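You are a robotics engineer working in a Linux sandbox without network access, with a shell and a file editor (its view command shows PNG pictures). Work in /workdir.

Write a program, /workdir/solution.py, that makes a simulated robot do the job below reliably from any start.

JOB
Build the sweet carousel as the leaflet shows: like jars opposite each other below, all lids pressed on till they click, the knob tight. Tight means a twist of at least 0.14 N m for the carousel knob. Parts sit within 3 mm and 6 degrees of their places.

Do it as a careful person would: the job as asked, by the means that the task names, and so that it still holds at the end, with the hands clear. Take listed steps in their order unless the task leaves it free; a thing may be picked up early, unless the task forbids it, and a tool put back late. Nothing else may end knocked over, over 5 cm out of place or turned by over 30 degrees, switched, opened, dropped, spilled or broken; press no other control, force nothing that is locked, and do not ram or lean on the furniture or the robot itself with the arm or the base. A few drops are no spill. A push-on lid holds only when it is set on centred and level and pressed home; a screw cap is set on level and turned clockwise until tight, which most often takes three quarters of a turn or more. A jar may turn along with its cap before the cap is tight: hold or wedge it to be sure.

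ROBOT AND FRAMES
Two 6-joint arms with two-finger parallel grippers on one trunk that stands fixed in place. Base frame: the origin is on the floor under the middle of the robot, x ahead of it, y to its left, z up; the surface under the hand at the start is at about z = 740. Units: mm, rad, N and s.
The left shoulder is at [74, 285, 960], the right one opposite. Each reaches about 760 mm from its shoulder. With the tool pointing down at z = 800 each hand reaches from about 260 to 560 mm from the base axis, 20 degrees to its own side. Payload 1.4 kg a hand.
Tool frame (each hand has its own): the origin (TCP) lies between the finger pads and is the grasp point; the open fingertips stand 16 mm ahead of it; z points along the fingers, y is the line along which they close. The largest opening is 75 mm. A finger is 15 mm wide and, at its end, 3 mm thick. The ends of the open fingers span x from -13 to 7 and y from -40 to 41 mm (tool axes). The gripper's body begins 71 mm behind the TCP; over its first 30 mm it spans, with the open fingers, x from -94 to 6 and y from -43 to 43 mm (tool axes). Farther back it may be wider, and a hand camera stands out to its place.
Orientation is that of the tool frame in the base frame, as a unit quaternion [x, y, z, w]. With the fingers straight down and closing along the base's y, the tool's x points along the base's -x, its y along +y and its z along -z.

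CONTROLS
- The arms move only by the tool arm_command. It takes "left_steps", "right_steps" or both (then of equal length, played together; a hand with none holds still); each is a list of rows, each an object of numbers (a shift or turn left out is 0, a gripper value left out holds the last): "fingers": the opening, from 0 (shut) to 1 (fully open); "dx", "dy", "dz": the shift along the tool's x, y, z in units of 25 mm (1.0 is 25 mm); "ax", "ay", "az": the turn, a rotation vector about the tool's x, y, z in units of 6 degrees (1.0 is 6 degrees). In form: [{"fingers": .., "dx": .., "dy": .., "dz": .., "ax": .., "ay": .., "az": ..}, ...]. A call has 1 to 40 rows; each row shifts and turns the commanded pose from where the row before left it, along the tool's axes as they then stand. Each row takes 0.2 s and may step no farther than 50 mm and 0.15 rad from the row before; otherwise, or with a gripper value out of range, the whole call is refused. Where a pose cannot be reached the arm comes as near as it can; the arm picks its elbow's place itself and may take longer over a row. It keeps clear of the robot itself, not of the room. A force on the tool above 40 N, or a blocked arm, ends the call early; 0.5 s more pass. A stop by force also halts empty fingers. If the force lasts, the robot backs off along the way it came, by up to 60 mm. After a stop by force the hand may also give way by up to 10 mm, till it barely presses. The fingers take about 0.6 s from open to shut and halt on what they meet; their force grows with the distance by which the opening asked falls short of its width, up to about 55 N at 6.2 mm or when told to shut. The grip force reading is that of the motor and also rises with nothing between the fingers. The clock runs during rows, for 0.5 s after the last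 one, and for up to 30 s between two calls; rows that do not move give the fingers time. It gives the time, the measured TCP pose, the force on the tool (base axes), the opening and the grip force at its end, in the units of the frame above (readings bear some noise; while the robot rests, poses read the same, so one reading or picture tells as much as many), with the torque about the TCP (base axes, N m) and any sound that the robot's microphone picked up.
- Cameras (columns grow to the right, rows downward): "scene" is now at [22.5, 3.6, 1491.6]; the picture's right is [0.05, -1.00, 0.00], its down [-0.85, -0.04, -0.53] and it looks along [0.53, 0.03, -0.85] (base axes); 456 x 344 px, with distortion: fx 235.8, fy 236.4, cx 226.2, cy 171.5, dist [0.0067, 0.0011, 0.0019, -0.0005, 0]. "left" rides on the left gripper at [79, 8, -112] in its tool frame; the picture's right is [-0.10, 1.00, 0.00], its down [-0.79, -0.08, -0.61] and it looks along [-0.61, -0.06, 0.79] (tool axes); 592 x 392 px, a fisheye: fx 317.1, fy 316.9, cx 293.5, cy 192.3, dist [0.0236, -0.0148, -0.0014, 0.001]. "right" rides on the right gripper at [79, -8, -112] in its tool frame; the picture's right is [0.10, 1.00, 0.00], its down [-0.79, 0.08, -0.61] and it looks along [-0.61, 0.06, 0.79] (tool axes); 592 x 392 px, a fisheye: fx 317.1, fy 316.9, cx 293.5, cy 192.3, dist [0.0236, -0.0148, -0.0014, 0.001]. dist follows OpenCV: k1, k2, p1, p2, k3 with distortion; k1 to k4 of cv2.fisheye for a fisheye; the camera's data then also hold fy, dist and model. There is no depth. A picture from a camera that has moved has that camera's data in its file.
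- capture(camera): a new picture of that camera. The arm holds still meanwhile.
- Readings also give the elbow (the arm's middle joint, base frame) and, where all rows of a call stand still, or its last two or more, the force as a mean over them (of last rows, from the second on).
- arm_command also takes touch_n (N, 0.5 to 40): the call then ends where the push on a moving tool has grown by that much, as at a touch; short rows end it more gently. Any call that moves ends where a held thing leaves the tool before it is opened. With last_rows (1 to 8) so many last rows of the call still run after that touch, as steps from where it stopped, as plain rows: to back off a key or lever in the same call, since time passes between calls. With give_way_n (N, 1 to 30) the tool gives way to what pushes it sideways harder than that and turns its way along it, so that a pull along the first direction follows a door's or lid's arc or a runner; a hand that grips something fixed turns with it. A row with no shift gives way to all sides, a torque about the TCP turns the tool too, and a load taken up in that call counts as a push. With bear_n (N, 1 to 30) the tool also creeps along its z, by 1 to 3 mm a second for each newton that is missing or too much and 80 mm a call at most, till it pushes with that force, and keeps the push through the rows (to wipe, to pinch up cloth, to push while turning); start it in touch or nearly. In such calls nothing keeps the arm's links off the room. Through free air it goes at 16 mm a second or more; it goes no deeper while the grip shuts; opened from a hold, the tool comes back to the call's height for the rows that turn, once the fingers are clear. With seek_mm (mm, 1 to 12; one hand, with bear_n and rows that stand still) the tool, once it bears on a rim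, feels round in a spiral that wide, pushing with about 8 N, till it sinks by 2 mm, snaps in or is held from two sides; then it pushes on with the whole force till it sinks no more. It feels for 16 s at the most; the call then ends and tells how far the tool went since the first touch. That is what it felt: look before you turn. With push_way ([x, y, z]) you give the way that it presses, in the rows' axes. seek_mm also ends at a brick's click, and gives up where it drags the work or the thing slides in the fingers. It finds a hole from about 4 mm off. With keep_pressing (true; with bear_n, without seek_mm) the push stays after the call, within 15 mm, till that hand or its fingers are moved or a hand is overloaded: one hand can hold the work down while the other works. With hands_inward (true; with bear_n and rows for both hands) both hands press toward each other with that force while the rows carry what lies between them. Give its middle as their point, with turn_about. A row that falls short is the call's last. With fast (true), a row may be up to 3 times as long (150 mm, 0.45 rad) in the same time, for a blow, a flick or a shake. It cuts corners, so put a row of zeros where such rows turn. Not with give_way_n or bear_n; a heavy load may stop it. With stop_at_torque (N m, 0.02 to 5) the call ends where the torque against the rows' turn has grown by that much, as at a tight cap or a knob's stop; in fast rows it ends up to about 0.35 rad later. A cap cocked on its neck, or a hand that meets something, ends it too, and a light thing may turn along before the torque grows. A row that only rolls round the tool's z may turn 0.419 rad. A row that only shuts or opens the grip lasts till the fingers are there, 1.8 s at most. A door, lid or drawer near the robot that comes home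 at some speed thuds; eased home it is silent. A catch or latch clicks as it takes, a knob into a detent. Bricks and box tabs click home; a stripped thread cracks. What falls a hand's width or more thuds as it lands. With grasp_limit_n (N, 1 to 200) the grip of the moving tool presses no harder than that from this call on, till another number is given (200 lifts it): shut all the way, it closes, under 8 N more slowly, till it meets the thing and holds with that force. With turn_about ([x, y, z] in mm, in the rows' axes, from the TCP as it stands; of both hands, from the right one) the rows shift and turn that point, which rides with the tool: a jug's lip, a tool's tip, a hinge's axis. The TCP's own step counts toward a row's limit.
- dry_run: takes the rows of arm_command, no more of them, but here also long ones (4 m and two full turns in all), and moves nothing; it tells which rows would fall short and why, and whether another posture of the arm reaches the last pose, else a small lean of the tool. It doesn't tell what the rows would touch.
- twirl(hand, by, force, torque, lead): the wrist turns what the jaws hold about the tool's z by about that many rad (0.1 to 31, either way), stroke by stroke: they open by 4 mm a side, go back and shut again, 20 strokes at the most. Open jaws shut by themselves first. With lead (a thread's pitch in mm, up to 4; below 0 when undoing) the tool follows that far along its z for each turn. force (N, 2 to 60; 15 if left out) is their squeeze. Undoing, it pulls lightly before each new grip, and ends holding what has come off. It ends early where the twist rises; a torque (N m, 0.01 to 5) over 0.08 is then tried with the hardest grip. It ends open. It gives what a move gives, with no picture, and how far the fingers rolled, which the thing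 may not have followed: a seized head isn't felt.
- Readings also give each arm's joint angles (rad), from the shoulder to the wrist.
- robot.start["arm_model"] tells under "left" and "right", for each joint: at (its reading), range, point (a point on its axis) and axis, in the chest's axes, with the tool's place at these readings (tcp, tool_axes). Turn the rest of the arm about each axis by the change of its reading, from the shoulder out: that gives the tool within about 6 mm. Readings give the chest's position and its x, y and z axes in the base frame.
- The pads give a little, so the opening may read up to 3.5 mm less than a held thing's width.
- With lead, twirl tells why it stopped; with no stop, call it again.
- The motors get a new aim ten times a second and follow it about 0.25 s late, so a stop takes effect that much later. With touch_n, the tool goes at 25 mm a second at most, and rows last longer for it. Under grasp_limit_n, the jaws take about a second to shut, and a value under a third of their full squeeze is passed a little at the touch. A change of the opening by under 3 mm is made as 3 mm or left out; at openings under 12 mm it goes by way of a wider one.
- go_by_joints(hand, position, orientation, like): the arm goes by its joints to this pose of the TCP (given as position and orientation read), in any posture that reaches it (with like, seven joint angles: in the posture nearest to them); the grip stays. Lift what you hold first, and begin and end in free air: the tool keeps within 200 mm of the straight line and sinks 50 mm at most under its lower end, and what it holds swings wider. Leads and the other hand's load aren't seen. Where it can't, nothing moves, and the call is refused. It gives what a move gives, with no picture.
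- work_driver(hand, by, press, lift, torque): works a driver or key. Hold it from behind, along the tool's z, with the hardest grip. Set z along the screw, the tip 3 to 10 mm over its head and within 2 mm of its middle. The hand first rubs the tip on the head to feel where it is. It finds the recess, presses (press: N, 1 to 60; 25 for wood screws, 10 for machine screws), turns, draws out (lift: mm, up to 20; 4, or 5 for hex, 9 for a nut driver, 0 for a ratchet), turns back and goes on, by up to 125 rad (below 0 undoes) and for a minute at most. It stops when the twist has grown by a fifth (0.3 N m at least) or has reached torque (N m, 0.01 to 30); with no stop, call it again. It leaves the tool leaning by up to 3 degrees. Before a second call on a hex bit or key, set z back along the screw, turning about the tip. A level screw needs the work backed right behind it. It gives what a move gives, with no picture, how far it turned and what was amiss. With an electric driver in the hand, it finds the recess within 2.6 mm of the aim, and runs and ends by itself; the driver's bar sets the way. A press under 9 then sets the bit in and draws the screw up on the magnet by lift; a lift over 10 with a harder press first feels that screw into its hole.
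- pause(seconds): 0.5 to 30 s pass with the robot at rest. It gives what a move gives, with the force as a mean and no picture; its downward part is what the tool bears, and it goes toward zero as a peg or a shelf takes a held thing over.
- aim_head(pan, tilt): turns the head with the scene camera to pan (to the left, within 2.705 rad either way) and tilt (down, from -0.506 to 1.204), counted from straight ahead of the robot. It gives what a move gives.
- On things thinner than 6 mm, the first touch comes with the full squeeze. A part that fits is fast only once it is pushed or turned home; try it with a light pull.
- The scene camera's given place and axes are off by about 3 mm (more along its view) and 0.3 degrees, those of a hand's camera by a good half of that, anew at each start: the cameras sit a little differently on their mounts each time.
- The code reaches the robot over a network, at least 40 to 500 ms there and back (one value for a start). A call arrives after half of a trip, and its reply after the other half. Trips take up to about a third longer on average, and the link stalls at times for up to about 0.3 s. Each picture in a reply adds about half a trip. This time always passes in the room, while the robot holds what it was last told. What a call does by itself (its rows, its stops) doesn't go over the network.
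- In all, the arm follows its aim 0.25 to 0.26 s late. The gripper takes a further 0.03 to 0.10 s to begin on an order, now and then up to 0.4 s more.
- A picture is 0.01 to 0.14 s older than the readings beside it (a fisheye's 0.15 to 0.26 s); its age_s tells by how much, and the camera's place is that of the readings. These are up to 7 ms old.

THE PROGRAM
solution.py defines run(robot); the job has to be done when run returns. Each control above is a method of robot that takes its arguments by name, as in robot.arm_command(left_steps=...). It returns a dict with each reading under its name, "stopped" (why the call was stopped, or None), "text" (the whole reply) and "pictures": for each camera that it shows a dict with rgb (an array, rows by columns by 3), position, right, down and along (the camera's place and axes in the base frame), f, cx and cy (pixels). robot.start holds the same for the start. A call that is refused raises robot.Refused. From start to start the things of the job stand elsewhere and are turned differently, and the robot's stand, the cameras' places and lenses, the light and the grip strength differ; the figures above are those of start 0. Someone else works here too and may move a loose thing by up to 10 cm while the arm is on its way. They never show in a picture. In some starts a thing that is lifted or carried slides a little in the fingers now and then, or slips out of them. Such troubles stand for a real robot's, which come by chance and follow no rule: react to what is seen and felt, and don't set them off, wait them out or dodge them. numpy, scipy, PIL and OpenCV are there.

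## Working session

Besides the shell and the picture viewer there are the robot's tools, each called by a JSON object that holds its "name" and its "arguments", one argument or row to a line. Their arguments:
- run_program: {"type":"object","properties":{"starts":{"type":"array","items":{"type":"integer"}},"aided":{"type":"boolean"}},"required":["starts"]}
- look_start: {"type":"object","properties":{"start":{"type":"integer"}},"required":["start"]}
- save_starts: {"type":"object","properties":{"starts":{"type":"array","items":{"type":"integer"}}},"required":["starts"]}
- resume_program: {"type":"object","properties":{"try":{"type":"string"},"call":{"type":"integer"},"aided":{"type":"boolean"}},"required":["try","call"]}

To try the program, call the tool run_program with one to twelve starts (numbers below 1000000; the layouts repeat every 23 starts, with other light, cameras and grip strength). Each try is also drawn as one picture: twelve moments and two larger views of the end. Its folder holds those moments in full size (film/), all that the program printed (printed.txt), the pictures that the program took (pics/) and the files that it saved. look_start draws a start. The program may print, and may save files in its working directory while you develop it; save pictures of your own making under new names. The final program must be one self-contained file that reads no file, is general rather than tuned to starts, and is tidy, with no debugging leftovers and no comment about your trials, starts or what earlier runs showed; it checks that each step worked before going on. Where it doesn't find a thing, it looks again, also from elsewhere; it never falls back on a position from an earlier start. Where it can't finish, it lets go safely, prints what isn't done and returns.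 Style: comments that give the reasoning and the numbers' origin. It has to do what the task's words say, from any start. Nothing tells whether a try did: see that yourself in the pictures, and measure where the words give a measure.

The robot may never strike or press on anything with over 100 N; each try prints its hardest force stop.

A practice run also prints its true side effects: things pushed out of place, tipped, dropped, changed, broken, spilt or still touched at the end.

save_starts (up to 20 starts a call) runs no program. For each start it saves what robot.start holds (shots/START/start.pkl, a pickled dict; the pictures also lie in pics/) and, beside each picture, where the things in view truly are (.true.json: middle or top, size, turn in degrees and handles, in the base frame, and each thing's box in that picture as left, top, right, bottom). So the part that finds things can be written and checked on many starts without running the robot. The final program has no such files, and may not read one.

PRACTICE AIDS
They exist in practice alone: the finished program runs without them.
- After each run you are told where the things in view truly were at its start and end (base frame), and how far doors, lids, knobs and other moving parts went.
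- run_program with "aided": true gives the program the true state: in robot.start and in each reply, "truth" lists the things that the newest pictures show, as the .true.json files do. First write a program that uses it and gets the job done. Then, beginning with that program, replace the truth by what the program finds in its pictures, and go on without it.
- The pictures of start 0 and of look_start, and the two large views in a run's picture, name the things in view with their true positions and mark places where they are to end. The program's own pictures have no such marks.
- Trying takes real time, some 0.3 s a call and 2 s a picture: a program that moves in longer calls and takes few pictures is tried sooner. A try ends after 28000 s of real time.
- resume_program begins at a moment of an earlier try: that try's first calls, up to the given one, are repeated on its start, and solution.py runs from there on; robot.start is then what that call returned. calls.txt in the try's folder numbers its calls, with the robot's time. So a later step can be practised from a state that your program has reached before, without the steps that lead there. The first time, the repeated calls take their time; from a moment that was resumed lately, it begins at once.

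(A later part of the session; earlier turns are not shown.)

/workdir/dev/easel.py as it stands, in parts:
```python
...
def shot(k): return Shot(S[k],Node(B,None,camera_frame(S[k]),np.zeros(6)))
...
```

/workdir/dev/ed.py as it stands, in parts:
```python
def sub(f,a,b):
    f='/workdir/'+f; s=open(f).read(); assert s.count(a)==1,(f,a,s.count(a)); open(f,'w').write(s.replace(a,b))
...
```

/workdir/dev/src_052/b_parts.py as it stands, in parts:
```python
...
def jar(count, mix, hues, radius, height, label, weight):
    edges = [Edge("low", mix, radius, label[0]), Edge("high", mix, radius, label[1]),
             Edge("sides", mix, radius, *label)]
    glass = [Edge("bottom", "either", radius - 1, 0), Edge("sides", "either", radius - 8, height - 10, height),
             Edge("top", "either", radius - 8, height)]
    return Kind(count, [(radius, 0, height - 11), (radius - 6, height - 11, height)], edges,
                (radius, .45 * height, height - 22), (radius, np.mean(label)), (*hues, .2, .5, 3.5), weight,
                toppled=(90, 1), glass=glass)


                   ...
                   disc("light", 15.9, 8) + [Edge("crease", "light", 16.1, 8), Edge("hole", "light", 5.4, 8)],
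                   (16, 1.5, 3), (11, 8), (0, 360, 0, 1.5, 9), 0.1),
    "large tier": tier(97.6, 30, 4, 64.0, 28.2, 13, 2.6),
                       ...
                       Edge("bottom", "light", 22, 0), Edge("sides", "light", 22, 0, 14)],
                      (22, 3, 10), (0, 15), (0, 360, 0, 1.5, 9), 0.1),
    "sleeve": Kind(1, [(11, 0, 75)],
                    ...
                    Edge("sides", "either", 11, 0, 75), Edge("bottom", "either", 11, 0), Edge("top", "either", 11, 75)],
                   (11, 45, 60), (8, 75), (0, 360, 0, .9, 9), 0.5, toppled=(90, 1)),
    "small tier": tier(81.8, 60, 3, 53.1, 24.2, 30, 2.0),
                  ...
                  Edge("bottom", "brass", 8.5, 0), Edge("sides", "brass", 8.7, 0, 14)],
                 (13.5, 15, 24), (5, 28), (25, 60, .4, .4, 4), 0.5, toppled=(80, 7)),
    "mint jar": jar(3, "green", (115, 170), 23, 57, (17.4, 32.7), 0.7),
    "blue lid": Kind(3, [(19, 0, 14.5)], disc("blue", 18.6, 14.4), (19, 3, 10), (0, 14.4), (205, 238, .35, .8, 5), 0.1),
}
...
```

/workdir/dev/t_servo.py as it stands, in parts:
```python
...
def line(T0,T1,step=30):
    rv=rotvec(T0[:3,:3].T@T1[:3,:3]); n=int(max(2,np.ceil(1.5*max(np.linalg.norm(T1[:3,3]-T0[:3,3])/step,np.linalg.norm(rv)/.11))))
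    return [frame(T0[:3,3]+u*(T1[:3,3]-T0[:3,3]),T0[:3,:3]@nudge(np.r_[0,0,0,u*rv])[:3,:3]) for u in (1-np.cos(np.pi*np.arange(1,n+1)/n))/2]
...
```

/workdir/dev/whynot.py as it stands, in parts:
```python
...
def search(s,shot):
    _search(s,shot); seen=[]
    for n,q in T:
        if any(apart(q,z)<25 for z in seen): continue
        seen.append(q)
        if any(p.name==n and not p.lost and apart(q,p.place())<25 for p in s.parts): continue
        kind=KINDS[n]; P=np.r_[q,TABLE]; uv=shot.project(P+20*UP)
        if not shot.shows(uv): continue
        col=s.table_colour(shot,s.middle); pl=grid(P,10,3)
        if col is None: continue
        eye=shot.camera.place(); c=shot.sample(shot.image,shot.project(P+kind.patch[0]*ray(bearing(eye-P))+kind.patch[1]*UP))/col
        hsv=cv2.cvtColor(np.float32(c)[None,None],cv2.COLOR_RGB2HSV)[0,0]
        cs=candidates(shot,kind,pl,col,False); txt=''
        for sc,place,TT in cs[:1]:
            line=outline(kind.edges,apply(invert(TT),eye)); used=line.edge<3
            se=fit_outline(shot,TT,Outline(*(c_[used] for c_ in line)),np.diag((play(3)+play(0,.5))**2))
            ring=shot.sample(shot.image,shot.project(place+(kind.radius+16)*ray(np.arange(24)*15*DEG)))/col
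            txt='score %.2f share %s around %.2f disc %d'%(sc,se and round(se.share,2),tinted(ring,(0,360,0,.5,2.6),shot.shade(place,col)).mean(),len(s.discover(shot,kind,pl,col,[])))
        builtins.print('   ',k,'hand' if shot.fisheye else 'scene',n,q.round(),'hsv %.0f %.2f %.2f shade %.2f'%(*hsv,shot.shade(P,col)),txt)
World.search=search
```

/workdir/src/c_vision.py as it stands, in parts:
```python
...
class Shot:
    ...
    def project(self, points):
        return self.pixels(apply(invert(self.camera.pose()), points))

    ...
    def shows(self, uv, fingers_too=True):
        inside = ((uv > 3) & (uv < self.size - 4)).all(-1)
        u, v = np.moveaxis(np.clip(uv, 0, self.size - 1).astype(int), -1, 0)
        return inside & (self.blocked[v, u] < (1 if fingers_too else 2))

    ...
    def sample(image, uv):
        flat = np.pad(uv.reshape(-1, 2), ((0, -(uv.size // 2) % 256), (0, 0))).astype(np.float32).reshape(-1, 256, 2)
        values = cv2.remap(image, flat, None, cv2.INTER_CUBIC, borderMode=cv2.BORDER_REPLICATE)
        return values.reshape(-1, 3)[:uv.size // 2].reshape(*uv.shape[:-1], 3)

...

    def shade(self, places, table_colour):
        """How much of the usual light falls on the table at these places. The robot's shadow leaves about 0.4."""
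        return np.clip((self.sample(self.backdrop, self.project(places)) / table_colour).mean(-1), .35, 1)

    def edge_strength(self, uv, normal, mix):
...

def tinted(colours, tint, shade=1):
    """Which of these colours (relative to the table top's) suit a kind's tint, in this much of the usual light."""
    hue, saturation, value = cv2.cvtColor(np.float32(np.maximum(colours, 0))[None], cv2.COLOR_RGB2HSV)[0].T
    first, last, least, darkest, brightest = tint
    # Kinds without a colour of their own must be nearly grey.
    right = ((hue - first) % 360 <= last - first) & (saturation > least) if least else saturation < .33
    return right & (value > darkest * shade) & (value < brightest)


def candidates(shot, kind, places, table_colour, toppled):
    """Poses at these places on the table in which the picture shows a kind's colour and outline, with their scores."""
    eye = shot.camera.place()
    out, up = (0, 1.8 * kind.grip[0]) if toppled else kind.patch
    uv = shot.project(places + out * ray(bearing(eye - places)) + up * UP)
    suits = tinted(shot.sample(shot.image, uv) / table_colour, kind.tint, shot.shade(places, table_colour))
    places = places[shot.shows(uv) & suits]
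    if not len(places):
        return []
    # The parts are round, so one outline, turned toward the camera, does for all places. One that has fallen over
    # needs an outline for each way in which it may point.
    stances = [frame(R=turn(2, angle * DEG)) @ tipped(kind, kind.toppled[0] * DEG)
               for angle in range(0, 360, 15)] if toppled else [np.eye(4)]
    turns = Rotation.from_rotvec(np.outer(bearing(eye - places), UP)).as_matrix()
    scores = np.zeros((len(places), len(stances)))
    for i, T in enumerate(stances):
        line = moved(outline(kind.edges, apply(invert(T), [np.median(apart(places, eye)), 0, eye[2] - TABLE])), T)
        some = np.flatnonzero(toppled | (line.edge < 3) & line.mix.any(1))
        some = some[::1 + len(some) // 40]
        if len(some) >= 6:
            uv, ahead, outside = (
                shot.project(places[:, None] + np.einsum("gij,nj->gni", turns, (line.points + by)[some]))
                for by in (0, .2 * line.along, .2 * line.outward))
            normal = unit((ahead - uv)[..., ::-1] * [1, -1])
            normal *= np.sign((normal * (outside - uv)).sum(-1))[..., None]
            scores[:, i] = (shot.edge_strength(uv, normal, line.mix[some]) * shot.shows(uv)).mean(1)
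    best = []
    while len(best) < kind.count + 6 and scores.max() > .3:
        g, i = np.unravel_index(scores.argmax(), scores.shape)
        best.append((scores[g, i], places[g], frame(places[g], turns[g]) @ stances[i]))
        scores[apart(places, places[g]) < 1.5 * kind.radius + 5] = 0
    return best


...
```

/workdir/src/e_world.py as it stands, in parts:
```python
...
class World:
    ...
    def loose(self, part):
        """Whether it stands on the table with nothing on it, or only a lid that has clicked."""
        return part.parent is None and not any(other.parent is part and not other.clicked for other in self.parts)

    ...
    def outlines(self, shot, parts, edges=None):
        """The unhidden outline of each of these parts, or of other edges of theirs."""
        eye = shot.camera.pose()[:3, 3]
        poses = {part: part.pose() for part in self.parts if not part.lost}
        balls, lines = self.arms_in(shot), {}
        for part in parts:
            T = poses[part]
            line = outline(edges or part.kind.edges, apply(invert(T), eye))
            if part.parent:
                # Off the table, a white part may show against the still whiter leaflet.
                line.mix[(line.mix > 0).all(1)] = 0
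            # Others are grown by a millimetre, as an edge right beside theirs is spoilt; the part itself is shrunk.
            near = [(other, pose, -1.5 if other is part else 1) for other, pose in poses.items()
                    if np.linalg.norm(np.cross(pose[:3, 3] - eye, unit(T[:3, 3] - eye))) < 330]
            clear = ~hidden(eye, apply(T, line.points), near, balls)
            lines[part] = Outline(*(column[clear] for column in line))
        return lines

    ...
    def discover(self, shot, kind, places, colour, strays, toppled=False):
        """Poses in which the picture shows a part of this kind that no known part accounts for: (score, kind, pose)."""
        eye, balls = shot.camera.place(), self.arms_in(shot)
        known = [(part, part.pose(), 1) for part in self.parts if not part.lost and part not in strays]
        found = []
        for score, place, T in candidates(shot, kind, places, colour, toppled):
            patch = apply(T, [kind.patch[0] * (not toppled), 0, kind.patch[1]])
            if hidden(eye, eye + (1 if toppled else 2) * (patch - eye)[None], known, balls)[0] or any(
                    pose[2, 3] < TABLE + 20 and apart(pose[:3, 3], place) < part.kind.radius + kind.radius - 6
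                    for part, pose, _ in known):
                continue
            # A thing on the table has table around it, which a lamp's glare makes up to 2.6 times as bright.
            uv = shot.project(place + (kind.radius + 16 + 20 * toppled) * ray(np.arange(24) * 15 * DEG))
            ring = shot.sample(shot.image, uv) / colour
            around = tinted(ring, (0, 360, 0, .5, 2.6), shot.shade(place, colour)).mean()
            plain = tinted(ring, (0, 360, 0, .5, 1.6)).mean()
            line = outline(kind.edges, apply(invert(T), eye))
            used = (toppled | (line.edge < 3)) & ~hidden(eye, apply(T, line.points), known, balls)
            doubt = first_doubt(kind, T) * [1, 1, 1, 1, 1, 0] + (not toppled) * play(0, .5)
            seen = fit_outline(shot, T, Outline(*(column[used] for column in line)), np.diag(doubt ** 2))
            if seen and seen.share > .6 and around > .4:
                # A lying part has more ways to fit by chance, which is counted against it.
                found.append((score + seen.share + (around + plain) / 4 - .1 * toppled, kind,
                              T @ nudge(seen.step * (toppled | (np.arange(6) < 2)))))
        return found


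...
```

```bash
cd /workdir && PYTHONPATH=dev python - <<'E'
from ed import *
f='src/c_vision.py'
sub(f,'''    def shade(self, places, table_colour):
        """How much of the usual light falls on the table at these places. The robot's shadow leaves about 0.4."""
        return np.clip((self.sample(self.backdrop, self.project(places)) / table_colour).mean(-1), .35, 1)
''','''    def light(self, places):
        """How much of the usual light is on the table at these places: its grey is about 100, or 45 in deep shadow."""
        return np.clip(self.sample(self.backdrop, self.project(places)).mean(-1) / 100, .45, 1)
''')
sub(f,'''def tinted(colours, tint, shade=1):''','''def tinted(colours, tint, light=1):''')
sub(f,"darkest * shade","darkest * light")
sub(f,"kind.tint, shot.shade(places, table_colour))","kind.tint, shot.light(places))")
sub(f,'''    scores = np.zeros((len(places), len(stances)))
''','''    scores, light = np.zeros((len(places), len(stances))), shot.light(places)[:, None, None]
''')
sub(f,"normal, line.mix[some]) * shot.shows(uv)).mean(1)\n    best","normal, line.mix[some] / light) * shot.shows(uv)).mean(1)\n    best")
sub(f,"scores.max() > .3:","scores.max() > (.3 if toppled else .22):")
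f='src/e_world.py'
sub(f,"shot.shade(place, colour)","shot.light(place)")
sub(f,'''            used = (toppled | (line.edge < 3))''','''            line.mix[:] /= shot.light(place)
            used = (toppled | (line.edge < 3))''')
sub(f,'''                line.mix[(line.mix > 0).all(1)] = 0
''','''                line.mix[(line.mix > 0).all(1)] = 0
            elif self.loose(part):
                # In a shadow, fainter edges have to do.
                line.mix[:] /= shot.light(T[:3, 3])
''')
f='src/b_parts.py'
sub(f,"(*hues, .2, .5, 3.5)","(*hues, .2, .3, 3.5)")
sub(f,"(11, 8), (0, 360, 0, 1.5, 9)","(11, 8), (0, 360, 0, 1.3, 9)")
sub(f,"(0, 15), (0, 360, 0, 1.5, 9)","(0, 15), (0, 360, 0, 1.3, 9)")
sub(f,"(0, 360, 0, .9, 9)","(0, 360, 0, .8, 9)")
sub(f,"(25, 60, .4, .4, 4)","(25, 60, .4, .3, 4)")
sub(f,"(205, 238, .35, .8, 5)","(205, 238, .35, .6, 5)")
E
sed -i 's/shot.shade(place,col)/shot.light(place)/; s/shot.shade(P,col)/shot.light(P)/' dev/whynot.py
export OMP_NUM_THREADS=1; unset PATCH; time (python dev/surv.py 0 > v/s0.txt & python dev/surv.py 1 > v/s1.txt; wait); cat v/s0.txt v/s1.txt
```

```text
8 [18, 19, 19, 19, 19] 19 [] 
12 [18, 18, 19, 19, 19] 18 [] 
45 [18, 19, 19, 20, 20] 18 [('mint jar', 630, -330)] 
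47 [19, 19, 20, 19, 19] 18 [('washer', 420, -150)] LEFT
49 [19, 19, 20, 20, 20] 20 [('mint jar', 570, -60)] 
53 [18, 19, 19, 19, 19] 19 [('mint jar', 600, 330)] LEFT
66 [16, 16, 18, 18, 19] 18 [('sleeve', 180, -240)] LEFT
72 [18, 18, 19, 19, 19] 19 [] 
80 [16, 17, 17, 18, 18] 18 [('sleeve', 180, 0), ('mint jar', 600, 360)] LEFT
86 [17, 18, 19, 19, 19] 19 [('sleeve', 210, -180), ('mint jar', 540, 0)] 
90 [18, 19, 19, 20, 20] 20 [('mint jar', 600, -210)] 
104 [18, 18, 18, 18, 19] 17 [('sleeve', 690, -210)] LEFT
41 first, last, sure, phantoms [751 810 797  11]
19 [19, 20, 20, 20, 20] 20 [('mint jar', 540, -120)] 
37 [18, 18, 19, 19, 19] 19 [('sleeve', 210, -300)] 
46 [19, 19, 19, 20, 20] 19 [('white lid', 390, -510), ('white lid', 210, -270)] 
48 [18, 18, 18, 19, 19] 19 [('mint jar', 450, -270)] 
58 [18, 18, 19, 19, 19] 19 [] 
67 [19, 19, 19, 20, 20] 18 [('mint jar', 600, -210)] 
83 [18, 18, 20, 20, 20] 20 [('sleeve', 210, -300)] 
91 [18, 19, 19, 19, 19] 19 [('mint jar', 630, -330)] LEFT
99 [18, 19, 19, 19, 19] 19 [('knob', 240, 30)] LEFT
129 [13, 15, 18, 19, 20] 18 [('sleeve', 390, -270), ('washer', 330, -510), ('white lid', 210, -270), ('washer', 360, -270)] 
41 first, last, sure, phantoms [753 815 795  13]
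real	4m17.408s
user	7m50.407s
sys	0m32.998s
```

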